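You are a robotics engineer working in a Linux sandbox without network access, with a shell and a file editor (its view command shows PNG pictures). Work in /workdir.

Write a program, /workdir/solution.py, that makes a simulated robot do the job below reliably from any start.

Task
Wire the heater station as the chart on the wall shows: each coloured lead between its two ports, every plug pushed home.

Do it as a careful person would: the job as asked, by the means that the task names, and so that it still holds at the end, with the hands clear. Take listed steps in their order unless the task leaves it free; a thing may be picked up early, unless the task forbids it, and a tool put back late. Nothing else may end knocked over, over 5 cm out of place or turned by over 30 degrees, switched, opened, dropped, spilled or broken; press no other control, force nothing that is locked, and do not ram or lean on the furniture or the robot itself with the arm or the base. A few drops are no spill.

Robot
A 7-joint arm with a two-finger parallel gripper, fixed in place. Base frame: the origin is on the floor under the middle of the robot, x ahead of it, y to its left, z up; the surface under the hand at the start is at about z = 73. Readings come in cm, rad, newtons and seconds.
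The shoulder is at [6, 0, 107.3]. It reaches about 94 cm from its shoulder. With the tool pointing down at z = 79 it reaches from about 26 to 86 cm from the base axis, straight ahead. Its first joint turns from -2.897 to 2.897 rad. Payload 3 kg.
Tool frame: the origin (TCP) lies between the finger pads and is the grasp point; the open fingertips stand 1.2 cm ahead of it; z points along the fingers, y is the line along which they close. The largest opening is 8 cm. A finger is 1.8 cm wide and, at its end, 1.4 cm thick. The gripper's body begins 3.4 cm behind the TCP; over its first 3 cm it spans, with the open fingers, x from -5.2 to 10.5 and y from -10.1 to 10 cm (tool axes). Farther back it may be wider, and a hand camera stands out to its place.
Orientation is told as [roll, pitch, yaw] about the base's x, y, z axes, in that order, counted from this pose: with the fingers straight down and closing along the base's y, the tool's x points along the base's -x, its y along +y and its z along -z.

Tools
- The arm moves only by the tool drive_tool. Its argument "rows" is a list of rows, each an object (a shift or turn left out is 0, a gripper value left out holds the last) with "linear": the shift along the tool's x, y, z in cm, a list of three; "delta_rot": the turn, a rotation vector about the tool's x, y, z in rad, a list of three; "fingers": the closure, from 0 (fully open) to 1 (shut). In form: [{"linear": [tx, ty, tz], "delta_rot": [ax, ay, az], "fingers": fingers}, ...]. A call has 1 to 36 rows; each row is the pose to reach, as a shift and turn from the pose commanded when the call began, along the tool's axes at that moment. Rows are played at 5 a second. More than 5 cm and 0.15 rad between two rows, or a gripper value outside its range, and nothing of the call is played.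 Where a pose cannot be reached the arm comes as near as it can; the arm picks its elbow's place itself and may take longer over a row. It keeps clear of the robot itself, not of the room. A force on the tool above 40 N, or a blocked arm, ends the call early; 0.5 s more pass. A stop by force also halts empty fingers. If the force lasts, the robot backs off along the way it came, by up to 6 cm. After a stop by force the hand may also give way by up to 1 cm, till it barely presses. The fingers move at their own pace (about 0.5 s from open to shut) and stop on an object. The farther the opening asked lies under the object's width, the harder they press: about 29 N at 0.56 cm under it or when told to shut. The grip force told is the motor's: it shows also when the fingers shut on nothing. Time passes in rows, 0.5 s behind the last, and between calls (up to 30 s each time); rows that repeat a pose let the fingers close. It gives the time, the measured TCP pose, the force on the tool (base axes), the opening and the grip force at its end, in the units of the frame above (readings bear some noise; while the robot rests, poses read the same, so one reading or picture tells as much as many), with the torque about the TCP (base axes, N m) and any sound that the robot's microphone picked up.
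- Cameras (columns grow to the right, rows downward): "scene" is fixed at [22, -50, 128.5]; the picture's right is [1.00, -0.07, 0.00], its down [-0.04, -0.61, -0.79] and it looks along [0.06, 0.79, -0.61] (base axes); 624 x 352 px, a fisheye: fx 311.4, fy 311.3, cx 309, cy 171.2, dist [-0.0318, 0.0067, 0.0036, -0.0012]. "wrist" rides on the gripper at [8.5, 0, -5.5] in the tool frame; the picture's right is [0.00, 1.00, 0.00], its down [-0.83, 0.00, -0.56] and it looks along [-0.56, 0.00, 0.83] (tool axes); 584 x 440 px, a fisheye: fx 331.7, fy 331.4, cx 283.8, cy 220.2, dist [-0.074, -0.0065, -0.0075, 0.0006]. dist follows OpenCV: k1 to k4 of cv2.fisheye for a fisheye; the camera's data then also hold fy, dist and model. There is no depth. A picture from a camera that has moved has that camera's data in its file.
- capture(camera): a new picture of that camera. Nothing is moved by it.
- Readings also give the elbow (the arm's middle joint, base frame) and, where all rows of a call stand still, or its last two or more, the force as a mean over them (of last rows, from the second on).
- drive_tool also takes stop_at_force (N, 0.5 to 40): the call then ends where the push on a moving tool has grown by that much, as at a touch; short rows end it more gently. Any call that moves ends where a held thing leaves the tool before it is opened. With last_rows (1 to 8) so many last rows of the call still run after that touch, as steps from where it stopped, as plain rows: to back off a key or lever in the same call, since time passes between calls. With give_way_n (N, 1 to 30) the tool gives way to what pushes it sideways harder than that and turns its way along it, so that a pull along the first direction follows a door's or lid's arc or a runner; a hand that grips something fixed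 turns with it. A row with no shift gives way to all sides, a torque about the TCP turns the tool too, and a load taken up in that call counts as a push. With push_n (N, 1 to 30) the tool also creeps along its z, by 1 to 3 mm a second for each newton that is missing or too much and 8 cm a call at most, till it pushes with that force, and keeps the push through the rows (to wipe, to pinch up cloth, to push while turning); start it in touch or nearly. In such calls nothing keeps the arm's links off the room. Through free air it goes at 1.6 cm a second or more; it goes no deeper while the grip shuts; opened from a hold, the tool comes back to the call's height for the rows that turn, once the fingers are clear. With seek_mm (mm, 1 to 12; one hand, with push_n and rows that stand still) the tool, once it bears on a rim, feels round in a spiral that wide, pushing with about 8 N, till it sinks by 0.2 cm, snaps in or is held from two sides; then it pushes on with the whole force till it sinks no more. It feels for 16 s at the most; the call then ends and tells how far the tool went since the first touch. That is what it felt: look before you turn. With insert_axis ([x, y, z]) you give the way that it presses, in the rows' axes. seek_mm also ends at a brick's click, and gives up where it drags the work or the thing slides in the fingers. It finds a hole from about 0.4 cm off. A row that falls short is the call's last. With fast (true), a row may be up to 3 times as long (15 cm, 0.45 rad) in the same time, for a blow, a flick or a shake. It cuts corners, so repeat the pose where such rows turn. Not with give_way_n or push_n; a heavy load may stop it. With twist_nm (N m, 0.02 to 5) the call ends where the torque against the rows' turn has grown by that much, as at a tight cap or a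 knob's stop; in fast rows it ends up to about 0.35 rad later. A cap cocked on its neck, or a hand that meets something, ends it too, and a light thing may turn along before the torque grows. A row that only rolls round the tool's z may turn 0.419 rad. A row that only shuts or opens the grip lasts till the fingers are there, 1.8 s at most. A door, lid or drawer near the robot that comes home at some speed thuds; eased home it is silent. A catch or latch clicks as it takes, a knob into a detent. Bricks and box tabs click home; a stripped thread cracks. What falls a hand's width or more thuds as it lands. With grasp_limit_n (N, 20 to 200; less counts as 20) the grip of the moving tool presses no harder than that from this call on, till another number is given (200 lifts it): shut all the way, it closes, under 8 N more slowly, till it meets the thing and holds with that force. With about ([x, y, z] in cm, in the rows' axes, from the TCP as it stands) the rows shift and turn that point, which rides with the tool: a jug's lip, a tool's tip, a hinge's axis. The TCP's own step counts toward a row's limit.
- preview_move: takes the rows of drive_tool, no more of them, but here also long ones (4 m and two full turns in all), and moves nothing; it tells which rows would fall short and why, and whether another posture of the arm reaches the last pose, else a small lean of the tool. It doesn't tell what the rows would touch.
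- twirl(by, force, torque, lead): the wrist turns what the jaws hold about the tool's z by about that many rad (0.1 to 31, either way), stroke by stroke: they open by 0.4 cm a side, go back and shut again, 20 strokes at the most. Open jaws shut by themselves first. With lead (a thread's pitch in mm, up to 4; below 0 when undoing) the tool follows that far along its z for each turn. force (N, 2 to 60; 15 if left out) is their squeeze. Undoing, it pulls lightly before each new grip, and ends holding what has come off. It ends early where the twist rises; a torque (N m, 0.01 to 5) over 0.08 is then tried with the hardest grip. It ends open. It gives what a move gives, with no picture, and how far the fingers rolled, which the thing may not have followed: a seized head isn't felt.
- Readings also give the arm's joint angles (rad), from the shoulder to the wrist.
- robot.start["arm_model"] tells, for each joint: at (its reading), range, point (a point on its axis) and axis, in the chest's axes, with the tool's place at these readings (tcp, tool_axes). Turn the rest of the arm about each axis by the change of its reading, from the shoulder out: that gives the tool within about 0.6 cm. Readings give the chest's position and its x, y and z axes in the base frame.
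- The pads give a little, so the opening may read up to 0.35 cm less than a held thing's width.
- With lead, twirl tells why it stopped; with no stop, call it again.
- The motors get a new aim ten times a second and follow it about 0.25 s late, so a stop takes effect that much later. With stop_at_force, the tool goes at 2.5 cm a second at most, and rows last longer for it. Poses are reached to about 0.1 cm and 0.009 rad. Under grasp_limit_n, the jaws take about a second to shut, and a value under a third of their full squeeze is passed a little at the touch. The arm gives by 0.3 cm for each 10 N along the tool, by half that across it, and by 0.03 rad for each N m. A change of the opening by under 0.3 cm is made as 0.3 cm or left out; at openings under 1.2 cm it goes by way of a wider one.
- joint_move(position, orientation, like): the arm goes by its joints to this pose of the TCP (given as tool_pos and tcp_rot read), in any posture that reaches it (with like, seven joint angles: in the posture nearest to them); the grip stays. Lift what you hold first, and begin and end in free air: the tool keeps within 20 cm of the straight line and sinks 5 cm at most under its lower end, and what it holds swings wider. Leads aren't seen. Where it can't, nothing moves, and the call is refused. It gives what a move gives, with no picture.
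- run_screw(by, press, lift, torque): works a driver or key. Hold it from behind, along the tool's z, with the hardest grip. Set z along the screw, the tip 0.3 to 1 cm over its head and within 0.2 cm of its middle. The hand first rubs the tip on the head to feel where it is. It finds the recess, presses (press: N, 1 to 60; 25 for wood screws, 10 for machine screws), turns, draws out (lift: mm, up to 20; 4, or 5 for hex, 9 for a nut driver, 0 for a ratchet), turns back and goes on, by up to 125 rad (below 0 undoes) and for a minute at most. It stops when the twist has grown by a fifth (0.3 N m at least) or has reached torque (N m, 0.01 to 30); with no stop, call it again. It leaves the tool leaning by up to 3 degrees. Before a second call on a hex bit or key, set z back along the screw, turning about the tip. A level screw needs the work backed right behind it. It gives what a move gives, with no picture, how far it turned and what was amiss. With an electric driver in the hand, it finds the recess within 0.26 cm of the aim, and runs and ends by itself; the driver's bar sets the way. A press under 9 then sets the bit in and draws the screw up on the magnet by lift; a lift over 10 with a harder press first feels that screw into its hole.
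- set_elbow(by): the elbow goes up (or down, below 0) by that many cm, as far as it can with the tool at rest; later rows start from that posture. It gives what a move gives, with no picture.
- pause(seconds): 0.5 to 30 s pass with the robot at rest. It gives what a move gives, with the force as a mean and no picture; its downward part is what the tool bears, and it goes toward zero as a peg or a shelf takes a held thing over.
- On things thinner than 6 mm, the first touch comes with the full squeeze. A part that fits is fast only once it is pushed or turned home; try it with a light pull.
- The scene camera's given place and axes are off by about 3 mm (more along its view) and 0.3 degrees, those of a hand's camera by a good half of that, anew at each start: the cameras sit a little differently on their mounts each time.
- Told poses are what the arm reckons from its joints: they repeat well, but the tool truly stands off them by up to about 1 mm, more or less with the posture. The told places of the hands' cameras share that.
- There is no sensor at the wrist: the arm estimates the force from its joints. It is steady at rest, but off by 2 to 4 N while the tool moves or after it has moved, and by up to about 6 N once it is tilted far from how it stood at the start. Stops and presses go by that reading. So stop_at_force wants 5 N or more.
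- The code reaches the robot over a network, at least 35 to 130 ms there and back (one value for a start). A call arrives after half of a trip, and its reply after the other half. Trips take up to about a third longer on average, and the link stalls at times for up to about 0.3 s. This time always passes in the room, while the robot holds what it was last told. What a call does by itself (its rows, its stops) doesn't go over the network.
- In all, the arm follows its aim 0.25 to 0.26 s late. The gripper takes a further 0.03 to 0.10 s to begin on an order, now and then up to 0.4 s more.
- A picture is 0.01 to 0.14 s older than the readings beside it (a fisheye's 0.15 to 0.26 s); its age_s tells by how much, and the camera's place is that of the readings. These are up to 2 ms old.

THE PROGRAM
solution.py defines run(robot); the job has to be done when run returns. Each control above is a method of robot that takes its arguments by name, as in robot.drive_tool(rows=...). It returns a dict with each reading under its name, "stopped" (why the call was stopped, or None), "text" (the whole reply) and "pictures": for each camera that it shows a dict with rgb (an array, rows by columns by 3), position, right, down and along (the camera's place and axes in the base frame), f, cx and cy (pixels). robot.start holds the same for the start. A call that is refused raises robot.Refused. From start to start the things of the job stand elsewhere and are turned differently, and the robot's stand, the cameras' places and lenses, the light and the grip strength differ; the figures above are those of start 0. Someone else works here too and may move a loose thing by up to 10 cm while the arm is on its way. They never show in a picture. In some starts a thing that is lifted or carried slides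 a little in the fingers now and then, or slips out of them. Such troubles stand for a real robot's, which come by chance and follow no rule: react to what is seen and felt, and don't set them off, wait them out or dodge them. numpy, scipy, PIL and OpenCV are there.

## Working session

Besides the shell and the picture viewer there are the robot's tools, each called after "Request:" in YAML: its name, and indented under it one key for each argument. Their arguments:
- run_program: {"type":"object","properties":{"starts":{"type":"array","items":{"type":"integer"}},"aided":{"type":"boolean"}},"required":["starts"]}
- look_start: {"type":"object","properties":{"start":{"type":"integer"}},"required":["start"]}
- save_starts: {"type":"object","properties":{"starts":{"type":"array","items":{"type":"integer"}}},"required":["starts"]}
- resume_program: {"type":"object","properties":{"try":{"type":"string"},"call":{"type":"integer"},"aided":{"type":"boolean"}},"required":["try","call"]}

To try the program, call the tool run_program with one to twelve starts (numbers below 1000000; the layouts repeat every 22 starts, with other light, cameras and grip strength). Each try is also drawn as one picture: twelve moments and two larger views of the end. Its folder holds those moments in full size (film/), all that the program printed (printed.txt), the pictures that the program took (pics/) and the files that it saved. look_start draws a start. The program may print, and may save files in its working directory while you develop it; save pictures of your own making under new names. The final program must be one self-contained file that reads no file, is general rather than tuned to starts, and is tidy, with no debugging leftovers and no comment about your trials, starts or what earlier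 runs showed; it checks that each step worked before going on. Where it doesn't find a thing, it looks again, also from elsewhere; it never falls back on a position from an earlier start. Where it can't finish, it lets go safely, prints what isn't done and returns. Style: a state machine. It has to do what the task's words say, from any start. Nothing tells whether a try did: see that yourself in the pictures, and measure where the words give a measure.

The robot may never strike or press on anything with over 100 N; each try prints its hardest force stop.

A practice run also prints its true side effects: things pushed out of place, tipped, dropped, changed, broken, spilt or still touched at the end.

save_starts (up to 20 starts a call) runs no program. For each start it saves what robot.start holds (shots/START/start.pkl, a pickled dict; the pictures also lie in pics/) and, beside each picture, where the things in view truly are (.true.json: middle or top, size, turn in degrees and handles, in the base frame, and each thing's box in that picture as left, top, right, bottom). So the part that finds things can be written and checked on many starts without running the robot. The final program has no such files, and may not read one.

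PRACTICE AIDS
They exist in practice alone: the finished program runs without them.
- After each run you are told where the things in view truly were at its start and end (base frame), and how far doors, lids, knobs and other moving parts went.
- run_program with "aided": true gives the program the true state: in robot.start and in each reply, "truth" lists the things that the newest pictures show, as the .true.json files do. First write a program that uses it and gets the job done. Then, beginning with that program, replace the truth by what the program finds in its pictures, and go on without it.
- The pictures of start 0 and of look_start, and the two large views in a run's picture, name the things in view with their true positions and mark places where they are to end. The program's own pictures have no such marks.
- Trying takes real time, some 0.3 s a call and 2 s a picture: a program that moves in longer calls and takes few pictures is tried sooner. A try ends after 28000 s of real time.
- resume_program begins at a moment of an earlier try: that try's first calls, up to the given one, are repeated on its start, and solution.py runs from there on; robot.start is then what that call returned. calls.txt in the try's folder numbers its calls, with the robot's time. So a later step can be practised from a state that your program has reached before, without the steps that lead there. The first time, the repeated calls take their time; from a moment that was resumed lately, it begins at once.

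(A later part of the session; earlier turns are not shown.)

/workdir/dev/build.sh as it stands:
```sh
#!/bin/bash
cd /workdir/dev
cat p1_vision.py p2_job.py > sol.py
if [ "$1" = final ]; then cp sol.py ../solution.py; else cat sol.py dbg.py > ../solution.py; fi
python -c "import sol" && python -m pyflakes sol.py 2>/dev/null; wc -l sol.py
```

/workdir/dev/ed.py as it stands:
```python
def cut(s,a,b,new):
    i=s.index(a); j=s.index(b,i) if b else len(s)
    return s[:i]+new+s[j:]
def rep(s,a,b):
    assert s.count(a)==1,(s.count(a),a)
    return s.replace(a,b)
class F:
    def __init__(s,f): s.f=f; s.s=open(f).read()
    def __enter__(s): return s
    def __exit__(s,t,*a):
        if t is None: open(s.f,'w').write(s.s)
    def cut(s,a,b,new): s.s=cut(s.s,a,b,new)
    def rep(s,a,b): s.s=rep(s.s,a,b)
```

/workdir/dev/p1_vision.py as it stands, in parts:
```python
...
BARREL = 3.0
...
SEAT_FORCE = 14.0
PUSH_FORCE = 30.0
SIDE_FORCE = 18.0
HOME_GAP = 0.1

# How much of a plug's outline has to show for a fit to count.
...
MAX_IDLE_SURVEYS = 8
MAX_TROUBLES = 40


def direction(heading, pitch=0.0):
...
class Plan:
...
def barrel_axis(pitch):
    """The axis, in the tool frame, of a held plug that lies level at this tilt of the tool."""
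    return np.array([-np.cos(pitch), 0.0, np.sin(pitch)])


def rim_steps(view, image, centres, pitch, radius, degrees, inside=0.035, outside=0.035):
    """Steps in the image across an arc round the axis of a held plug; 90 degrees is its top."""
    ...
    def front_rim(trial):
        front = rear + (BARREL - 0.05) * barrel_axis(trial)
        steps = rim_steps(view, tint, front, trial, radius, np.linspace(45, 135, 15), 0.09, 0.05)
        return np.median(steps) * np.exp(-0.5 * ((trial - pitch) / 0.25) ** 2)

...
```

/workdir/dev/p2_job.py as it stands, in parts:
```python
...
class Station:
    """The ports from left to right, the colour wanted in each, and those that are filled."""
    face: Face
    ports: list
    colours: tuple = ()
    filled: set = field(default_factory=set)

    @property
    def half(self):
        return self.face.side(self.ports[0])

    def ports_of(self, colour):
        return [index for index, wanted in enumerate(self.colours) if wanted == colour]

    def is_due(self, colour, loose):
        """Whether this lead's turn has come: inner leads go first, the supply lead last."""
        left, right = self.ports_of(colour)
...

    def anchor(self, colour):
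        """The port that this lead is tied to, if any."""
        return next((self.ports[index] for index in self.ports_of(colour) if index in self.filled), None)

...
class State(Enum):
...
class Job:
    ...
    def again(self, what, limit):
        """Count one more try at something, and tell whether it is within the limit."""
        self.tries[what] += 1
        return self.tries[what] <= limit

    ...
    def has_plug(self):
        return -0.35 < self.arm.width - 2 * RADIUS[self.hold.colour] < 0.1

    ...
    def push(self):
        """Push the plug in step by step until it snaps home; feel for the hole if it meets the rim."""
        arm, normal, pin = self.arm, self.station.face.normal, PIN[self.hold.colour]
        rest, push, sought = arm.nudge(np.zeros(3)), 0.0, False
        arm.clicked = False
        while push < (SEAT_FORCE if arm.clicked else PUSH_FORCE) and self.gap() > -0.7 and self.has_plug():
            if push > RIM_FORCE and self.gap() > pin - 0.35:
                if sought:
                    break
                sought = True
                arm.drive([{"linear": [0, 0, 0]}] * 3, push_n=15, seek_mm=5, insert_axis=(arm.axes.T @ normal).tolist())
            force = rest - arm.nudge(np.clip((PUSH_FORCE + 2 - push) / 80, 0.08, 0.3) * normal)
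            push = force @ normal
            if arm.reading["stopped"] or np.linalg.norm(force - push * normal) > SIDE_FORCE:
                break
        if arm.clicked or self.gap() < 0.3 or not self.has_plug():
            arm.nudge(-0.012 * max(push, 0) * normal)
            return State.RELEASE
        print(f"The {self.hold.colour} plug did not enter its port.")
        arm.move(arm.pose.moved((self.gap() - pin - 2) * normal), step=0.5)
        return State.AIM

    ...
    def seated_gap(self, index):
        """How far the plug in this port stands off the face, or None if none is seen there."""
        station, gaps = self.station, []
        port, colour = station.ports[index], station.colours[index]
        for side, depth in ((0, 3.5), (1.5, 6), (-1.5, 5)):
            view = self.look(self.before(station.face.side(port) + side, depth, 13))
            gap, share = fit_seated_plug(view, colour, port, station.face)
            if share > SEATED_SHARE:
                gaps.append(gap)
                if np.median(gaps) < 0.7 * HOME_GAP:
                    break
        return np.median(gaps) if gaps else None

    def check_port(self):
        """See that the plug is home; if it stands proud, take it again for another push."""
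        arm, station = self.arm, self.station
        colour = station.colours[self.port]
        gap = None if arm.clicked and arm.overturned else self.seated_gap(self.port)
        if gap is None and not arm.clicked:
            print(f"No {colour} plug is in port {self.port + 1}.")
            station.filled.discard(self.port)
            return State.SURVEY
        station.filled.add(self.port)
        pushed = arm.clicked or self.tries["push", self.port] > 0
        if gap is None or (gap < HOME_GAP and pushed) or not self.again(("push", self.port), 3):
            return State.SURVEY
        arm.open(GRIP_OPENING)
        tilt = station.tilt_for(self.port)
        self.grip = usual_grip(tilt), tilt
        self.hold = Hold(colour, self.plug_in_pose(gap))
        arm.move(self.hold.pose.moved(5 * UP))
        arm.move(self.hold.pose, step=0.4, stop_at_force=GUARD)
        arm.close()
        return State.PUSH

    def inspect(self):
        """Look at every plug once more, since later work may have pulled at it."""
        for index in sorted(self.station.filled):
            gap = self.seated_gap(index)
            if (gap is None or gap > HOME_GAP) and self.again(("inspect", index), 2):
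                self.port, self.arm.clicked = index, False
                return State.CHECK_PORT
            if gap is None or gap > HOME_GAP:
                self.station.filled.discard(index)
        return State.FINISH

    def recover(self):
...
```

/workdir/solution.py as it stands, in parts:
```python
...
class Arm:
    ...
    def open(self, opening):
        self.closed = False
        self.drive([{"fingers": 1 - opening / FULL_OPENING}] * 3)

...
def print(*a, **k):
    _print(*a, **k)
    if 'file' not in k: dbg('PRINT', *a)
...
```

```bash
cd /workdir/dev; cp p1_vision.py p1_v22.bak; cp p2_job.py p2_v22.bak; cat > e25.py <<'E'
from ed import F
with F('p1_vision.py') as f:
    f.rep('''HOME_GAP = 0.1
''','''# How far off the face a plug may seem and still be home; more if it was heard to snap in.
HOME_GAP, SNAPPED_GAP = 0.1, 0.2
''')
with F('p2_job.py') as f:
    f.rep('''    filled: set = field(default_factory=set)

''','''    filled: set = field(default_factory=set)
    snapped: set = field(default_factory=set)

''')
    f.rep('''    def anchor(self, colour):
''','''    def home_gap(self, index):
        return SNAPPED_GAP if index in self.snapped else HOME_GAP

    def clear(self, index):
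        self.filled.discard(index)
        self.snapped.discard(index)

    def anchor(self, colour):
''')
    f.rep('''            if arm.reading["stopped"] or np.linalg.norm(force - push * normal) > SIDE_FORCE:
                break
''','''            if (arm.reading["stopped"] or np.linalg.norm(force) > PUSH_FORCE
                    or np.linalg.norm(force - push * normal) > SIDE_FORCE):
                break
''')
    f.rep('''        while push < (SEAT_FORCE if arm.clicked else PUSH_FORCE) and self.gap() > -0.7 and self.has_plug():
''','''        while not (arm.clicked and push > SEAT_FORCE) and self.gap() > -0.7 and self.has_plug():
''')
    f.rep('''                if np.median(gaps) < 0.7 * HOME_GAP:
''','''                if np.median(gaps) < 0.7 * station.home_gap(index):
''')
    f.rep('''        colour = station.colours[self.port]
        gap = None if''','''        colour = station.colours[self.port]
        if arm.clicked:
            station.snapped.add(self.port)
        gap = None if''')
    f.rep('''            station.filled.discard(self.port)
''','''            station.clear(self.port)
''')
    f.rep('''        pushed = arm.clicked or self.tries["push", self.port] > 0
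        if gap is None or (gap < HOME_GAP and pushed) or not self.again(("push", self.port), 3):
''','''        pushed = self.port in station.snapped or self.tries["push", self.port] > 0
        if gap is None or (gap < station.home_gap(self.port) and pushed) or not self.again(("push", self.port), 3):
''')
    f.rep('''            gap = self.seated_gap(index)
            if (gap is None or gap > HOME_GAP) and self.again(("inspect", index), 2):
                self.port, self.arm.clicked = index, False
                return State.CHECK_PORT
            if gap is None or gap > HOME_GAP:
                self.station.filled.discard(index)
''','''            gap = self.seated_gap(index)
            if gap is not None and gap < self.station.home_gap(index):
                continue
            if self.again(("inspect", index), 2):
                self.port, self.arm.clicked = index, False
                return State.CHECK_PORT
            self.station.clear(index)
''')
E
python e25.py; ./build.sh; sed -n '/def push/,/def recover/p' p2_job.py; sed -n 130,720p p1_vision.py
```

```text
1651 sol.py
    def push(self):
        """Push the plug in step by step until it snaps home; feel for the hole if it meets the rim."""
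        arm, normal, pin = self.arm, self.station.face.normal, PIN[self.hold.colour]
        rest, push, sought = arm.nudge(np.zeros(3)), 0.0, False
        arm.clicked = False
        while not (arm.clicked and push > SEAT_FORCE) and self.gap() > -0.7 and self.has_plug():
            if push > RIM_FORCE and self.gap() > pin - 0.35:
                if sought:
                    break
                sought = True
                arm.drive([{"linear": [0, 0, 0]}] * 3, push_n=15, seek_mm=5, insert_axis=(arm.axes.T @ normal).tolist())
            force = rest - arm.nudge(np.clip((PUSH_FORCE + 2 - push) / 80, 0.08, 0.3) * normal)
            push = force @ normal
            if (arm.reading["stopped"] or np.linalg.norm(force) > PUSH_FORCE
                    or np.linalg.norm(force - push * normal) > SIDE_FORCE):
                break
        if arm.clicked or self.gap() < 0.3 or not self.has_plug():
            arm.nudge(-0.012 * max(push, 0) * normal)
            return State.RELEASE
        print(f"The {self.hold.colour} plug did not enter its port.")
        arm.move(arm.pose.moved((self.gap() - pin - 2) * normal), step=0.5)
        return State.AIM

    def release(self):
        """Let go of the plug and rise clear of it."""
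        arm = self.arm
        arm.open(GRIP_OPENING)
        arm.move(arm.pose.moved(5 * UP - 0.7 * self.station.face.normal), step=1.0)
        return State.CHECK_PORT

    def seated_gap(self, index):
        """How far the plug in this port stands off the face, or None if none is seen there."""
        station, gaps = self.station, []
        port, colour = station.ports[index], station.colours[index]
        for side, depth in ((0, 3.5), (1.5, 6), (-1.5, 5)):
            view = self.look(self.before(station.face.side(port) + side, depth, 13))
            gap, share = fit_seated_plug(view, colour, port, station.face)
            if share > SEATED_SHARE:
                gaps.append(gap)
                if np.median(gaps) < 0.7 * station.home_gap(index):
                    break
        return np.median(gaps) if gaps else None

    def check_port(self):
        """See that the plug is home; if it stands proud, take it again for another push."""
        arm, station = self.arm, self.station
        colour = station.colours[self.port]
        if arm.clicked:
            station.snapped.add(self.port)
        gap = None if arm.clicked and arm.overturned else self.seated_gap(self.port)
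        if gap is None and not arm.clicked:
            print(f"No {colour} plug is in port {self.port + 1}.")
            station.clear(self.port)
            return State.SURVEY
        station.filled.add(self.port)
        pushed = self.port in station.snapped or self.tries["push", self.port] > 0
        if gap is None or (gap < station.home_gap(self.port) and pushed) or not self.again(("push", self.port), 3):
            return State.SURVEY
        arm.open(GRIP_OPENING)
        tilt = station.tilt_for(self.port)
        self.grip = usual_grip(tilt), tilt
        self.hold = Hold(colour, self.plug_in_pose(gap))
        arm.move(self.hold.pose.moved(5 * UP))
        arm.move(self.hold.pose, step=0.4, stop_at_force=GUARD)
        arm.close()
        return State.PUSH

    def inspect(self):
        """Look at every plug once more, since later work may have pulled at it."""
        for index in sorted(self.station.filled):
            gap = self.seated_gap(index)
            if gap is not None and gap < self.station.home_gap(index):
                continue
            if self.again(("inspect", index), 2):
                self.port, self.arm.clicked = index, False
                return State.CHECK_PORT
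            self.station.clear(index)
        return State.FINISH

    def recover(self):
    labels, count = ndimage.label(top)
    spots = np.round(ndimage.center_of_mass(top, labels, range(1, count + 1))).astype(int)
    return sorted(map(tuple, spots), key=lambda spot: -score[spot])


# ---------------------------------------------------------------- pictures

class View:
    """One picture of the hand's fisheye camera, with its geometry."""

    def __init__(self, picture, shift, balance, opening):
        self.rgb = np.asarray(picture["rgb"], np.float32) / np.float32(balance)
        self.axes = np.array([picture["right"], picture["down"], picture["along"]], float)
        self.tool_axes = self.axes.T @ CAMERA_AXES
        self.tool_place = np.array(picture["position"], float) - self.tool_axes @ CAMERA_PLACE
        self.place = self.tool_place + self.tool_axes @ (CAMERA_PLACE + shift)
        self.focal = np.array([picture["f"], picture["fy"]])
        self.centre = np.array([picture["cx"], picture["cy"]])
        self.lens = np.r_[np.asarray(picture["dist"], float)[::-1], 1.0]
        self.opening = opening

    def project(self, points):
        q = (points - self.place) @ self.axes.T
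        radius = np.hypot(q[..., 0], q[..., 1]) + 1e-9
        angle = np.minimum(np.arctan2(radius, q[..., 2]), 1.3)
        scale = angle * np.polyval(self.lens, angle * angle) / radius
        return q[..., :2] * scale[..., None] * self.focal + self.centre

    def warp(self, points):
        """The colours seen at a grid of points, and where the view of them is free."""
        uv = self.project(points).astype(np.float32)
        colours = cv2.remap(self.rgb, uv[..., 0], uv[..., 1], cv2.INTER_LINEAR)
        height, width = self.rgb.shape[:2]
        inside = ((uv >= 1) & (uv <= [width - 2, height - 2])).all(-1)
        inside &= np.linalg.norm(uv - self.centre, axis=-1) < 0.93 * self.focal[0]
        ray = (points - self.place) @ self.tool_axes
        reach = (CAMERA_PLACE[0] - 0.9) / np.maximum(-ray[..., 0], 1e-6)
        across, ahead = np.abs(ray[..., 1] * reach), CAMERA_PLACE[2] + ray[..., 2] * reach
        half = self.opening / 2
        finger = (ahead < 1.4) & (across > 0.8 * half - 0.4) & (across < half + 3.4)
        return colours, inside & ~finger & (ahead > -2.6)

    def contrast(self, colour=None):
        """An image in which things of this colour are bright; with none, the brightness."""
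        if colour in CHROMA:
            image = self.rgb @ np.float32(CHROMA[colour] / np.linalg.norm(CHROMA[colour]))
        else:
            image = self.rgb.mean(-1)
            if colour:
                image = image - np.ptp(cv2.GaussianBlur(self.rgb, (0, 0), 1.0), axis=-1)
        return cv2.GaussianBlur(image, (0, 0), 0.8)

    def tint(self, colour):
        """Like contrast, but alike in light and shade."""
        if colour in CHROMA:
            return self.contrast(colour) / (self.contrast() + 10)
        return np.log(self.contrast() + 10)


def hues(rgb):
    """How surely each pixel shows each of the saturated lead colours, 0 to 1."""
    chroma = (rgb - rgb.mean(-1, keepdims=True)) / (rgb.sum(-1, keepdims=True) + 25)
    size = np.linalg.norm(chroma, axis=-1) + 1e-6
    shares = {}
    for colour, typical in CHROMA.items():
        norm = np.linalg.norm(typical)
        along = chroma @ np.float32(typical / norm)
        shares[colour] = np.float32(ramp(along / norm, 0.22, 0.55) * ramp(along / size, 0.84, 0.93))
    return shares


def camera_shift(view):
    """How far the camera sits from its told place, judged by the open fingers' pads."""
    pad = view.opening / 2 + 0.945
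    dark, light = [], []
    for side in (1, -1):
        for z in np.linspace(-0.1, 0.8, 10):
            dark.append([0.9, side * (pad - 0.05), z])
            light.append([0.9, side * (pad + 0.05), z])
        for x in np.linspace(-0.6, 0.5, 10):
            dark.append([x, side * (pad - 0.035), -0.375])
            light.append([x, side * (pad + 0.035), -0.445])
    probes, image = np.array([light, dark]), view.contrast()

    def step(shifts):
        points = (probes - shifts[..., None, None, :]) @ view.tool_axes.T + view.tool_place
        values = sample(image, view.project(points))
        edges = (values[..., 0, :] - values[..., 1, :]).reshape(shifts.shape[:-1] + (4, -1))
        return np.sqrt(np.maximum(edges.mean(-1), 1e-3)).sum(-1)

    ticks = np.linspace(-0.8, 0.8, 21)
    grid = np.stack(np.meshgrid(ticks, ticks, ticks), -1).reshape(-1, 3)
    best = grid[np.argmax(step(grid))]
    simplex = best + 0.05 * np.vstack([np.zeros(3), np.eye(3)])
    return optimize.minimize(lambda s: -step(s), best, method="Nelder-Mead",
                             options={"initial_simplex": simplex, "xatol": 1e-3}).x


def disc_score(image, inner, outer):
    """By how much a disc outshines its surround in nearly all directions (radii in pixels)."""
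    level = cv2.GaussianBlur(np.log(image + 8), (0, 0), 0.3 * (outer - inner))
    steps = []
    for x, y, _ in direction(np.linspace(0, 2 * np.pi, 16, endpoint=False)):
        near, far = (np.roll(level, (round(r * y), round(r * x)), (0, 1)) for r in (inner, outer))
        steps.append(near - far)
    return np.sort(steps, axis=0)[3]


# ---------------------------------------------------------------- outlines

def outline(view, cloud):
    """Corners and outward normals of a convex body's outline in a picture."""
    uv = view.project(cloud)
    corners = uv[cv2.convexHull(uv.astype(np.float32), returnPoints=False)[:, 0]]
    sides = np.roll(corners, -1, 0) - corners
    normals = sides[:, ::-1] * [1, -1] / (np.linalg.norm(sides, axis=1, keepdims=True) + 1e-12)
    return corners, normals


def along_outline(view, cloud, count):
    """Evenly spaced points of an outline, and the normals there."""
    corners, normals = outline(view, cloud)
    loop = np.vstack([corners, corners[:1]])
    arc = np.r_[0, np.cumsum(np.linalg.norm(np.diff(loop, axis=0), axis=1))]
    stops = (np.arange(count) + 0.5) * arc[-1] / count
    points = np.stack([np.interp(stops, arc, loop[:, k]) for k in (0, 1)], -1)
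    return points, normals[np.searchsorted(arc, stops) - 1]


def find_edges(view, image, cloud, sign, count, window):
    """The strongest step of the right sign near each outline point, and its weight."""
    points, normals = along_outline(view, cloud, count)
    offsets = np.arange(-window, window + 0.01, 0.125)
    places = points[:, None] + offsets[:, None] * normals[:, None]
    step = sign * (sample(image, places - normals[:, None]) - sample(image, places + normals[:, None]))
    best = np.argmax(step * np.exp(-0.5 * (offsets / window) ** 2), axis=1)
    for _ in range(8):
        near = np.clip(best[:, None] + [-1, 0, 1], 0, len(offsets) - 1)
        best = near[np.arange(count), np.argmax(np.take_along_axis(step, near, 1), axis=1)]
    strength = step[np.arange(count), best]
    weight = ramp(strength / max(np.percentile(strength, 80), 6.0), 0.12, 0.45)
    return places[np.arange(count), best], weight * (np.abs(offsets[best]) < window - 0.1)


def outline_strength(view, image, bodies):
    """How well the bodies' outlines lie on steps in the image."""
    total = 0.0
    for cloud, sign, count in bodies:
        points, normals = along_outline(view, cloud, count)
        step = sign * (sample(image, points - 1.5 * normals) - sample(image, points + 1.5 * normals))
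        total += (np.sign(step) * np.sqrt(np.abs(step))).sum()
    return total


def fit_outlines(views, colour, model, guess, spread, windows=(5, 3, 2, 2)):
    """Fit model(x), a list of (points, sign, samples), to the edges in the views.

    Returns x and the share of the first body's outline that lies on an edge.
    """
    images = [view.contrast(colour) for view in views]
    guess = x = np.asarray(guess, float)

    def misfit(x, edges):
        bodies, parts = model(x), []
        for view, index, points, _ in edges:
            corners, normals = outline(view, bodies[index][0])
            parts.append(((points[:, None] - corners) * normals).sum(-1).max(1))
        return parts

    def residuals(step, edges):
        parts = [gap * weight / np.sqrt(1 + (gap / 0.7) ** 2)
                 for gap, (*_, weight) in zip(misfit(x + step * 0.01, edges), edges)]
        return np.concatenate(parts + [(x + step * 0.01 - guess) / spread])

    for window in windows:
        edges = [(view, index) + find_edges(view, image, *body, window)
                 for view, image in zip(views, images) for index, body in enumerate(model(x))]
        x = x + 0.01 * optimize.least_squares(residuals, np.ones(len(x)), args=(edges,),
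                                              diff_step=1e-3, max_nfev=15).x
    shares = [np.mean((np.abs(gap) < 1.0) & (weight > 0.3))
              for gap, (_, index, _, weight) in zip(misfit(x, edges), edges) if index == 0]
    return x, min(shares)


def rings(centre, axis, profile):
    """Points on circles round an axis; profile lists (place along it, radius)."""
    side = np.cross(UP, axis)
    side /= np.linalg.norm(side)
    turn = direction(np.linspace(0, 2 * np.pi, 40, endpoint=False))
    ring = turn[:, :1] * side + turn[:, 1:2] * np.cross(axis, side)
    return np.concatenate([centre + place * axis + radius * ring for place, radius in profile])


def plug_bodies(colour, centre, axis):
    """The bright barrel and the dark strain relief of a plug, for fit_outlines."""
    half, radius = BARREL / 2, RADIUS[colour]
    barrel = [(-half, radius - 0.1), (0.1 - half, radius), (half - 0.1, radius), (half, radius - 0.1)]
    relief = [(-half, RELIEF_RADIUS), (-half - RELIEF, 0.28)]
    return [(rings(centre, axis, barrel), 1, 64), (rings(centre, axis, relief), -1, 24)]


# ---------------------------------------------------------------- the station

@dataclass
class Face:
    """The upright plane of the units' fronts; its heading points into the units."""
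    point: np.ndarray
    heading: float

    @property
    def normal(self):
        return direction(self.heading)

    @property
    def left(self):
        return direction(self.heading + np.pi / 2)

    def at(self, side, depth, height):
        """The point so far to the left of the face's middle, in front of it and above the bench."""
        side, depth, height = (np.asarray(v, float)[..., None] for v in (side, depth, height))
        return self.point + side * self.left - depth * self.normal + height * UP

    def side(self, points):
        return (points - self.point) @ self.left

    def depth(self, points):
        return (self.point - points) @ self.normal


def face_through(points):
    """The face that runs through these points, with its middle between the outer ones."""
    slope, offset = np.polyfit(points[:, 1], points[:, 0], 1)
    middle = (points[:, 1].min() + points[:, 1].max()) / 2
    return Face(np.array([offset + slope * middle, middle, TABLE]), -np.arctan(slope))


def mosaic(views, points):
    """Colours at a grid of points, each from the nearest view, with the bench at level 100.

    What the camera clips to white counts as brighter than it reads.
    """
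    image = np.full(points.shape, 100, np.float32)
< truncated lines 324-372 >
...Value=0)
    found = []
    for spot in peaks(score, 3 / cell, 0.1):
        def place(x, start=points[spot]):
            return start + x[0] * face.left + x[1] * UP
        x, share = fit_outlines([view], None, lambda x: [(rings(place(x), face.normal, [(0, x[2])]), 1, 64)],
                                [0, 0, PORT_RADIUS], [0.5, 0.5, 0.05], (4, 2))
        if share > 0.6:
            found.append(place(x))
    return found


def locate_ports(views, face):
    """The face and the ports on it from left to right, each crossed from several views."""
    groups = []
    for view in views:
        for point in port_sightings(view, face):
            group = next((g for g in groups if np.linalg.norm(g[0][1] - point) < 1.8), None)
            if group is None:
                groups.append(group := [])
            group.append((view.place, point))
    crossings = []
    for group in groups:
        rays = [(point - eye) / np.linalg.norm(point - eye) for eye, point in group]
        flats = [np.eye(3) - np.outer(ray, ray) for ray in rays]
        if np.linalg.eigvalsh(sum(flats))[0] > 0.05:
            crossings.append(np.linalg.solve(sum(flats), sum(f @ g[0] for f, g in zip(flats, group))))
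    if len(crossings) < 4:
        return face, []
    face = face_through(np.array(crossings))
    ports = []
    for group in groups:
        hits = np.array([eye + (point - eye) * face.depth(eye) / ((point - eye) @ face.normal)
                         for eye, point in group])
        weights = [1 / (9 + face.side(eye - point + face.point) ** 2) for eye, point in group]
        ports.append(np.average(hits, axis=0, weights=weights))
    height = np.median([port[2] for port in ports])
    ports = sorted((p for p in ports if abs(p[2] - height) < 0.6), key=lambda p: -face.side(p))
    return face_through(np.array(ports)), ports


def read_chart(view, face):
    """The lead colour at each of the chart's port dots from left to right, or None."""
    cell, span = 0.1, 40.0
    height, side = np.meshgrid(np.arange(-25, 12, cell), np.arange(36, -36, -cell), indexing="ij")
    points = view.place + span * face.normal + side[..., None] * face.left + height[..., None] * UP
    image, free = view.warp(points)
    smooth = cv2.GaussianBlur(image, (0, 0), 1.5)
    shares = hues(smooth)
    score = np.max([disc_score(image.max(-1), 0.25 * r / cell, r / cell) for r in (0.9, 1.1, 1.3)], axis=0)
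    dots = np.array(peaks(score * free, 1.8 / cell, 0.35)).reshape(-1, 2)
    readings = []
    for row, _ in dots:
        line = dots[np.abs(dots[:, 0] - row) < 0.5 / cell][:PORT_COUNT]
        names = []
        for spot in map(tuple, line[np.argsort(line[:, 1])]):
            colour = max(shares, key=lambda c: shares[c][spot])
            names.append(colour if shares[colour][spot] > 0.5 else "white")
        if all(names.count(colour) == 2 for colour in COLOURS):
            readings.append(tuple(names))
    return Counter(readings).most_common(1)[0][0] if readings else None


# ---------------------------------------------------------------- the leads

@dataclass
class Plug:
    """A plug by the middle of its barrel and the way its pin points."""
    colour: str
    centre: np.ndarray
    heading: float
    pitch: float = 0.0
    score: float = 0.0

    @property
    def axis(self):
        return direction(self.heading, self.pitch)

    @property
    def pin(self):
        """Points along the pin."""
        return self.centre + (BARREL / 2 + np.linspace(0, PIN[self.colour], 8))[:, None] * self.axis

    @property
    def body(self):
        """Points that cover the whole plug as seen from above."""
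        places = [(s, t * RADIUS[self.colour]) for s in np.linspace(-BARREL / 2, BARREL / 2, 7) for t in (-1, 0, 1)]
        places += [(s, t) for s in np.arange(-BARREL / 2 - RELIEF, BARREL / 2 + PIN[self.colour] + 0.1, 0.5)
                   for t in (-0.3, 0.3)]
        return self.centre + np.array(places) @ direction([self.heading, self.heading + np.pi / 2])


def typical_level(level, valid, size):
    """The median brightness round each cell; invalid cells count as black and white by turns."""
    turns = np.indices(level.shape).sum(0) % 2 * 255
    return cv2.medianBlur(np.uint8(np.where(valid, np.clip(level, 0, 255), turns)), int(size) | 1)


class Plan:
    """A map from above of a part of the bench, with one layer for each lead colour."""

    def __init__(self, views, low, high, cell, face, height=0.6):
        self.low, self.cell = np.asarray(low[:2], float), cell
        x, y = np.meshgrid(np.arange(low[0], high[0], cell), np.arange(low[1], high[1], cell), indexing="ij")
        self.points = np.stack([x, y, np.full_like(x, TABLE + height)], -1)
        image, seen = mosaic(views, self.points)
        image = cv2.GaussianBlur(image, (0, 0), 0.7)
        self.seen = seen & (face.depth(self.points) > 0.2)
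        self.layers = hues(image)
        coloured = cv2.dilate(np.max(list(self.layers.values()), axis=0), disc(0.25 / cell))
        level = image.mean(-1)
        ground = cv2.morphologyEx(np.where(coloured > 0.3, 255, level), cv2.MORPH_OPEN, disc(3.4 / cell))
        ground = np.maximum(np.minimum(ground, level), typical_level(level, self.seen & (coloured < 0.3), 5 / cell))
        self.layers["white"] = np.float32(ramp(level / (ground + 1), 1.22, 1.5) * (1 - coloured))
        for layer in self.layers.values():
            layer *= self.seen
        self.clutter = np.max(list(self.layers.values()), axis=0)
        around = cv2.morphologyEx(level, cv2.MORPH_CLOSE, disc(1.5 / cell))
        self.dark = np.float32(ramp(1 - level / (np.minimum(around, 100) + 1), 0.15, 0.45) * (1 - self.clutter))

    def at(self, layer, points):
        return sample(layer, ((points[..., :2] - self.low) / self.cell)[..., ::-1])

    def plug_score(self, colour, centres, headings):
        """How much each place and heading looks like a plug of this colour."""
        radius, layer = RADIUS[colour], self.layers[colour]
        ahead, side = direction(headings)[:, None], direction(headings + np.pi / 2)[:, None]

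        def mean(image, lengths, widths):
            s, t = (v.reshape(-1, 1) for v in np.meshgrid(lengths, widths))
            return self.at(image, centres[:, None, None] + s * ahead + t * side).mean(-1)

        return (mean(layer, np.linspace(-1.25, 1.25, 6), [0.25 - radius, 0, radius - 0.25])
                - 0.7 * mean(layer, np.linspace(-1.3, 1.3, 4), [-radius - 0.3, radius + 0.3])
                - 0.3 * mean(layer, [2.2], [-0.55, 0.55]) - 0.2 * mean(layer, [-2.2], [0])
                + 0.3 * mean(self.dark, [-2.3, -2.0], [0]) + 0.3 * mean(layer, [-3.3, -2.9], [0]))

    def plugs(self, colour):
        """The plugs of this colour that lie on the bench, the clearest first."""
        kernel = disc(1.1 / self.cell).astype(np.float32)
        fill = cv2.GaussianBlur(cv2.filter2D(self.layers[colour], -1, kernel / kernel.sum()), (0, 0), 0.3 / self.cell)
        found = []
        for spot in peaks(fill, 1.2 / self.cell, 0.6)[:12]:
            centre, heading = self.points[spot], 0.0
            for reach, turn, steps in ((1.2, np.pi, 37), (0.25, 0.15, 11)):
                ticks = np.linspace(-reach, reach, 11)
                centres = centre + np.stack(np.meshgrid(ticks, ticks, [0]), -1).reshape(-1, 3)
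                headings = heading + np.linspace(-turn, turn, steps)
                scores = self.plug_score(colour, centres, headings)
                i, k = np.unravel_index(np.argmax(scores), scores.shape)
                centre, heading = centres[i], headings[k]
            if scores[i, k] > 0.9:
                found.append(Plug(colour, np.r_[centre[:2], TABLE + RADIUS[colour]], wrap(heading), 0.0, scores[i, k]))
        distinct = []
        for plug in sorted(found, key=lambda p: -p.score):
            if all(distance(plug.centre, other.centre) > 1.15 for other in distinct) and not any(
                    distance(plug.centre, other.centre) < 3 and abs((plug.centre - other.centre)
                    @ direction(other.heading + np.pi / 2)) < 1 for other in distinct):
                distinct.append(plug)
        return distinct[:2]

    def mask(self, colour, length):
        """Where this colour shows in patches of at least this length."""
        mask = self.layers[colour] > 0.45
        labels, _ = ndimage.label(mask, np.ones((3, 3)))
        for index, box in enumerate(ndimage.find_objects(labels), 1):
            if max(part.stop - part.start for part in box) * self.cell < length:
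                mask[box] &= labels[box] != index
        return mask

    def erase(self, colour, points):
        """Clear a layer round these points."""
        for row, column in np.round((points[:, :2] - self.low) / self.cell).astype(int):
            cv2.circle(self.layers[colour], (int(column), int(row)), round(0.7 / self.cell), 0, -1)

    def spots(self, colour):
        """Points that cover the lead of this colour."""
        stride = round(0.2 / self.cell)
        return self.points[::stride, ::stride][self.mask(colour, 1.5)[::stride, ::stride]]

    def crossings(self, upper, lower):
        """In how many places the upper lead shows in a gap of the lower one."""
        top, under = self.layers[upper] > 0.6, self.layers[lower] > 0.45
        bridged = np.zeros_like(top)
        for reach, way in product((0.6, 0.9), direction(np.linspace(0, np.pi, 12, endpoint=False))):
            step = np.round(reach / self.cell * way[:2]).astype(int)
            bridged |= np.roll(under, step, (0, 1)) & np.roll(under, -step, (0, 1))
        return ndimage.label(cv2.dilate(np.uint8(top & bridged), disc(1.5 / self.cell)))[1]

    def cord(self, colour):
        """Points along the cord of this colour where it runs alone, and its headings there."""
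        points = self.points[self.mask(colour, 4.0)]
        _, first = np.unique(np.floor(points[:, :2] / 0.6), axis=0, return_index=True)
        centres, headings = [], []
        for point in points[first]:
            near = points[distance(points, point) < 0.9]
            if len(near) * self.cell ** 2 < 0.3:
                continue
            sizes, axes = np.linalg.eigh(np.cov(near[:, :2].T))
            if sizes[0] < 0.2 ** 2 and sizes[1] > 0.4 ** 2:
                centres.append(near.mean(0))
                headings.append(np.arctan2(axes[1, 1], axes[0, 1]))
        return np.reshape(centres, (-1, 3)), np.array(headings)

    def clearance(self, colours):
        """A layer that gives the distance to the nearest lead of these colours."""
        leads = np.any([self.mask(colour, 1.5) for colour in colours], axis=0)
        return np.float32(ndimage.distance_transform_edt(~leads) * self.cell)


def fit_lying_plug(views, plug):
    """A plug's pose from close views, and how much of its outline they confirm.

    With one view the plug is taken to lie flat; with more, its cord may prop it up.
    """
    def model(x):
        return plug_bodies(plug.colour, x[:3], direction(x[3], x[4]))

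    ray, fits = views[0].place - plug.centre, []
    spread = [0.5, 0.5, 0.15, 0.3, 0.1] if len(views) > 1 else [0.5, 0.5, 0.01, 0.3, 0.005]
    for rise, pitch in ((0.0, 0.0), (0.4, -0.3))[:len(views)]:
        guess = np.r_[plug.centre + rise * ray / ray[2], plug.heading, pitch]
        x, share = fit_outlines(views, plug.colour, model, guess, spread, (8, 5, 3, 2))
        fits.append((Plug(plug.colour, x[:3], x[3], x[4]), share))
        if share > LYING_SHARE:
            break
    return max(fits, key=lambda fit: fit[1])


def true_cord_point(first, second, colour, point):
    """Where a cord truly runs that seems, in the first view, to lie on the bench at this point."""
    ray = first.place - point
    points = point + np.arange(-1.0, 8.0, 0.05)[:, None] * ray / ray[2]
    shine = sample(second.contrast(colour), second.project(points))
    shine -= np.percentile(shine, 30)
    runs, _ = ndimage.label((shine > 0.5 * shine.max()) & (shine > 8))
    return points[runs == 1].mean(0) if runs.any() else point


def barrel_axis(pitch):
    """The axis, in the tool frame, of a held plug that lies level at this tilt of the tool."""
    return np.array([-np.cos(pitch), 0.0, np.sin(pitch)])


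def rim_steps(view, image, centres, pitch, radius, degrees, inside=0.035, outside=0.035):
    """Steps in the image across an arc round the axis of a held plug; 90 degrees is its top."""
    across, up, _ = direction(np.radians(degrees)).T
    ring = across[:, None] * [0, 1, 0] - up[:, None] * barrel_axis(pitch + np.pi / 2)
    inner, outer = (sample(image, view.project(view.tool_place + (centres[..., None, :] + r * ring) @ view.tool_axes.T))
                    for r in (radius - inside, radius + outside))
    return inner - outer


def fit_held_plug(view, colour, expected, pitch):
    """Barrel middle and pitch of the held plug in the tool frame, and the share of its relief that shows.

    The strain relief and the sides of the rear face give the place, the top of the front rim the pitch.
    """
    radius, axis, down = RADIUS[colour], barrel_axis(pitch), barrel_axis(pitch + np.pi / 2)
    image, tint, sides = view.contrast(colour), view.tint(colour), np.linspace(-35, 25, 8)
    rear = expected - BARREL / 2 * axis
    for reach in (1.4, 0.1):
        shifts = np.stack(np.meshgrid(np.linspace(-reach, reach, 29), np.linspace(-reach, reach, 101)), -1).reshape(-1, 2)
        rears = rear + shifts @ [axis, down]
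        relief = -rim_steps(view, image, rears, pitch, RELIEF_RADIUS, np.linspace(-15, 195, 30))
        edges = np.hstack([relief, rim_steps(view, image, rears + 0.1 * axis, pitch, radius, np.r_[sides, 180 - sides])])
        best = np.argmax((np.sign(edges) * np.sqrt(np.abs(edges))).sum(1) * (1 - 0.08 * (shifts ** 2).sum(1)))
        rear = rears[best]

    def front_rim(trial):
        front = rear + (BARREL - 0.05) * barrel_axis(trial)
        steps = rim_steps(view, tint, front, trial, radius, np.linspace(45, 135, 15), 0.09, 0.05)
        return np.median(steps) * np.exp(-0.5 * ((trial - pitch) / 0.25) ** 2)

    pitch = max(pitch + np.linspace(-0.5, 0.25, 76), key=front_rim)
    return rear + BARREL / 2 * barrel_axis(pitch), pitch, np.mean(relief[best] > max(np.median(relief[best]) / 4, 2))


def fit_seated_plug(view, colour, port, face):
    """How far a plug in a port is from home, by its gap and its skew, and the confirmed share of its outline."""
    def model(x):
        axis = direction(face.heading + x[3])
        return plug_bodies(colour, port - (BARREL / 2 + x[0]) * axis + x[1] * face.left + x[2] * UP, axis)

    image = view.contrast(colour)
    guess = max(([gap, 0, 0, skew] for gap, skew in product(np.arange(-0.2, PIN[colour], 0.1), (0, 0.06, -0.06))),
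                key=lambda x: outline_strength(view, image, model(x)))
    x, share = fit_outlines([view], colour, model, guess, [0.5, 0.1, 0.02, 0.05], (3, 2, 2))
    return x[0] + BARREL * max(abs(x[3]) - 0.015, 0), share
```

```bash
cd /workdir/dev; cat > e26.py <<'E'
from ed import F
with F('p1_vision.py') as f:
    f.rep('''MAX_TROUBLES = 40
''','''MAX_TROUBLES = 40
MAX_PUSH_STEPS = 40
''')
with F('p2_job.py') as f:
    f.rep('''        while not (arm.clicked and push > SEAT_FORCE) and self.gap() > -0.7 and self.has_plug():
''','''        for _ in range(MAX_PUSH_STEPS):
            if (arm.clicked and push > SEAT_FORCE) or self.gap() < -0.7 or not self.has_plug():
                break
''')
E
python e26.py; ./build.sh final; cmp sol.py ../solution.py; grep -n -i -E "debug|trial|dbg|start [0-9]|todo|earlier|open\(" ../solution.py; awk 'length>120' ../solution.py; sed -n 372,428p p1_vision.py; python -m pyflakes --version
```

```text
1654 sol.py
690:    def front_rim(trial):
691:        front = rear + (BARREL - 0.05) * barrel_axis(trial)
692:        steps = rim_steps(view, tint, front, trial, radius, np.linspace(45, 135, 15), 0.09, 0.05)
693:        return np.median(steps) * np.exp(-0.5 * ((trial - pitch) / 0.25) ** 2)
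859:    def open(self, opening):
1225:        self.arm.open(FULL_OPENING)
1275:        arm.open(FULL_OPENING)
1412:        arm.open(hold.opening)
1420:            arm.open(hold.opening)
1473:        arm.open(FULL_OPENING)
1479:        self.arm.open(GRIP_OPENING)
1562:        arm.open(GRIP_OPENING)
1594:        arm.open(GRIP_OPENING)
1634:        arm.open(max(arm.width, GRIP_OPENING))
        shifts = np.stack(np.meshgrid(np.linspace(-reach, reach, 29), np.linspace(-reach, reach, 101)), -1).reshape(-1, 2)
        edges = np.hstack([relief, rim_steps(view, image, rears + 0.1 * axis, pitch, radius, np.r_[sides, 180 - sides])])
    image = np.full(points.shape, 100, np.float32)
    nearest = np.full(points.shape[:2], np.inf)
    for view in views:
        colours, free = view.warp(points)
        if not free.any():
            continue
        reach = np.where(free, distance(points, view.place), np.inf)
        closer = reach < nearest
        colours *= 1 + 0.2 * ramp(colours.mean(-1, keepdims=True), 225, 250)
        image[closer] = colours[closer] * (100 / np.median(colours[free][::7]))
        nearest[closer] = reach[closer]
    return image, np.isfinite(nearest)


def find_foot_line(views):
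    """The face and half its length, from the line where the bench meets the dark units."""
    x, y = np.meshgrid(np.arange(55, 96, 0.2), np.arange(-65, 55, 0.5), indexing="ij")
    points = np.stack([x, y, np.full_like(x, TABLE)], -1)
    image, _ = mosaic(views, points)
    level = np.log(ndimage.median_filter(image.min(-1), (9, 3)) + 5)
    drop = np.roll(level, 4, 0) - np.roll(ndimage.percentile_filter(level, 70, (21, 1)), -13, 0)
    drop[:4] = drop[-24:] = 0
    slope = np.roll(level, 2, 0) - np.roll(level, -2, 0)
    rows = np.argmax(np.minimum(drop, slope), axis=0)
    columns = np.flatnonzero(np.minimum(drop, slope).max(0) > 0.4)
    feet = points[rows[columns], columns]
    if len(feet) < 40:
        return None
    best = np.zeros(len(feet), bool)
    for lean in np.linspace(-0.3, 0.3, 61):
        offset = feet[:, 0] - lean * feet[:, 1]
        agree = np.abs(offset[:, None] - offset) < 0.5
        best = max(best, agree[np.argmax(agree.sum(1))], key=np.sum)
    feet = feet[best]
    runs = np.split(feet, np.flatnonzero(np.diff(feet[:, 1]) > 1.6) + 1)
    runs = [run for run in runs if len(run) >= 8]
    if sum(map(len, runs)) < 40:
        return None
    feet = np.concatenate(runs)
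    return face_through(feet), np.ptp(feet[:, 1]) / 2


def port_sightings(view, face):
    """Where the port discs in a view lie on the face."""
    cell = 0.06
    height, side = np.meshgrid(np.arange(0.5, 9, cell), np.arange(-14, 14, cell), indexing="ij")
    points = face.at(side + face.side(view.place), 0, height)
    image, free = view.warp(points)
    score = disc_score(image.min(-1), 1.0 / cell, 1.5 / cell)
    score *= cv2.erode(free.astype(np.uint8), disc(2.6 / cell), borderValue=0)
    found = []
    for spot in peaks(score, 3 / cell, 0.1):
        def place(x, start=points[spot]):
            return start + x[0] * face.left + x[1] * UP
        x, share = fit_outlines([view], None, lambda x: [(rings(place(x), face.normal, [(0, x[2])]), 1, 64)],
                                [0, 0, PORT_RADIUS], [0.5, 0.5, 0.05], (4, 2))
        if share > 0.6:
python3.13: No module named pyflakes
```

```bash
cd /workdir/dev; cat > e27.py <<'E'
from ed import F
with F('p1_vision.py') as f:
    f.rep('''        shifts = np.stack(np.meshgrid(np.linspace(-reach, reach, 29), np.linspace(-reach, reach, 101)), -1).reshape(-1, 2)
''','''        shifts = reach * np.stack(np.meshgrid(np.linspace(-1, 1, 29), np.linspace(-1, 1, 101)), -1).reshape(-1, 2)
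''')
    f.rep('''        edges = np.hstack([relief, rim_steps(view, image, rears + 0.1 * axis, pitch, radius, np.r_[sides, 180 - sides])])
''','''        flanks = rim_steps(view, image, rears + 0.1 * axis, pitch, radius, np.r_[sides, 180 - sides])
        edges = np.hstack([relief, flanks])
''')
    f.rep('''    def front_rim(trial):
        front = rear + (BARREL - 0.05) * barrel_axis(trial)
        steps = rim_steps(view, tint, front, trial, radius, np.linspace(45, 135, 15), 0.09, 0.05)
        return np.median(steps) * np.exp(-0.5 * ((trial - pitch) / 0.25) ** 2)
''','''    def front_rim(lean):
        front = rear + (BARREL - 0.05) * barrel_axis(lean)
        steps = rim_steps(view, tint, front, lean, radius, np.linspace(45, 135, 15), 0.09, 0.05)
        return np.median(steps) * np.exp(-0.5 * ((lean - pitch) / 0.25) ** 2)
''')
E
python e27.py; ./build.sh final; cat > lint.py <<'E'
import ast,re,symtable,builtins
src=open('/workdir/solution.py').read(); t=ast.parse(src)
words=re.findall(r'[A-Za-z_]\w*',src)
from collections import Counter
C=Counter(words)
for n in ast.walk(t):
    if isinstance(n,(ast.FunctionDef,ast.ClassDef)) and C[n.name]<2 and C[n.name.upper()]==0: print('unused def',n.name)
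    if isinstance(n,ast.alias) and C[(n.asname or n.name)]<2: print('unused import',n.name)
for n in t.body:
    if isinstance(n,ast.Assign):
        for m in ast.walk(n.targets[0]):
            if isinstance(m,ast.Name) and C[m.id]<2: print('unused const',m.id)
top=symtable.symtable(src,'s','exec'); G={s.get_name() for s in top.get_symbols() if s.is_assigned() or s.is_imported() or s.is_namespace()}
def walk(tb):
    for s in tb.get_symbols():
        if s.is_global() and s.get_name() not in G and not hasattr(builtins,s.get_name()): print('undefined',s.get_name(),tb.get_name())
    for c in tb.get_children(): walk(c)
walk(top)
for f in ast.walk(t):
    if isinstance(f,ast.FunctionDef):
        st={m.id for m in ast.walk(f) if isinstance(m,ast.Name) and isinstance(m.ctx,ast.Store)}|{a.arg for a in f.args.args}
        ld={m.id for m in ast.walk(f) if isinstance(m,ast.Name) and isinstance(m.ctx,ast.Load)}
        if st-ld-{'_','self'}: print('unused local',f.name,st-ld-{'_','self'})
print(max(map(len,src.split('\n'))))
E
python lint.py; grep -n "#" ../solution.py
```

```text
1655 sol.py
unused local __init__ {'layer'}
120
22:# Plugs: a strain relief, a coloured barrel and a pin, in that order.
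30:# Share of red, green and blue above or below grey, with the bench taken as grey.
36:# The hand camera's nominal place and axes (right, down, along) in the tool frame.
41:# The arm and the hand.
50:# Outer points of the hand in the tool frame: fingers, body, its box, camera and wrist.
56:# How leads are held. The fingers lean forward, with the camera looking along the plug.
70:# How leads hang, and the room that they are given on the bench.
85:# How far off the face a plug may seem and still be home; more if it was heard to snap in.
88:# How much of a plug's outline has to show for a fit to count.
136:# ---------------------------------------------------------------- pictures
239:# ---------------------------------------------------------------- outlines
332:# ---------------------------------------------------------------- the station
484:# ---------------------------------------------------------------- the leads
713:# ---------------------------------------------------------------- the arm
902:# ---------------------------------------------------------------- choosing holds and places
1150:# ---------------------------------------------------------------- the job
1177:        self.port = None            # index of the port that is being filled
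1178:        self.grip = None            # the held barrel's middle in the tool frame, and its pitch
1180:        self.tail = None            # where the rest of the held lead lies
1181:        self.failed = []            # holds that did not work
1182:        self.idle = 0               # surveys in a row that found nothing to pick up
```

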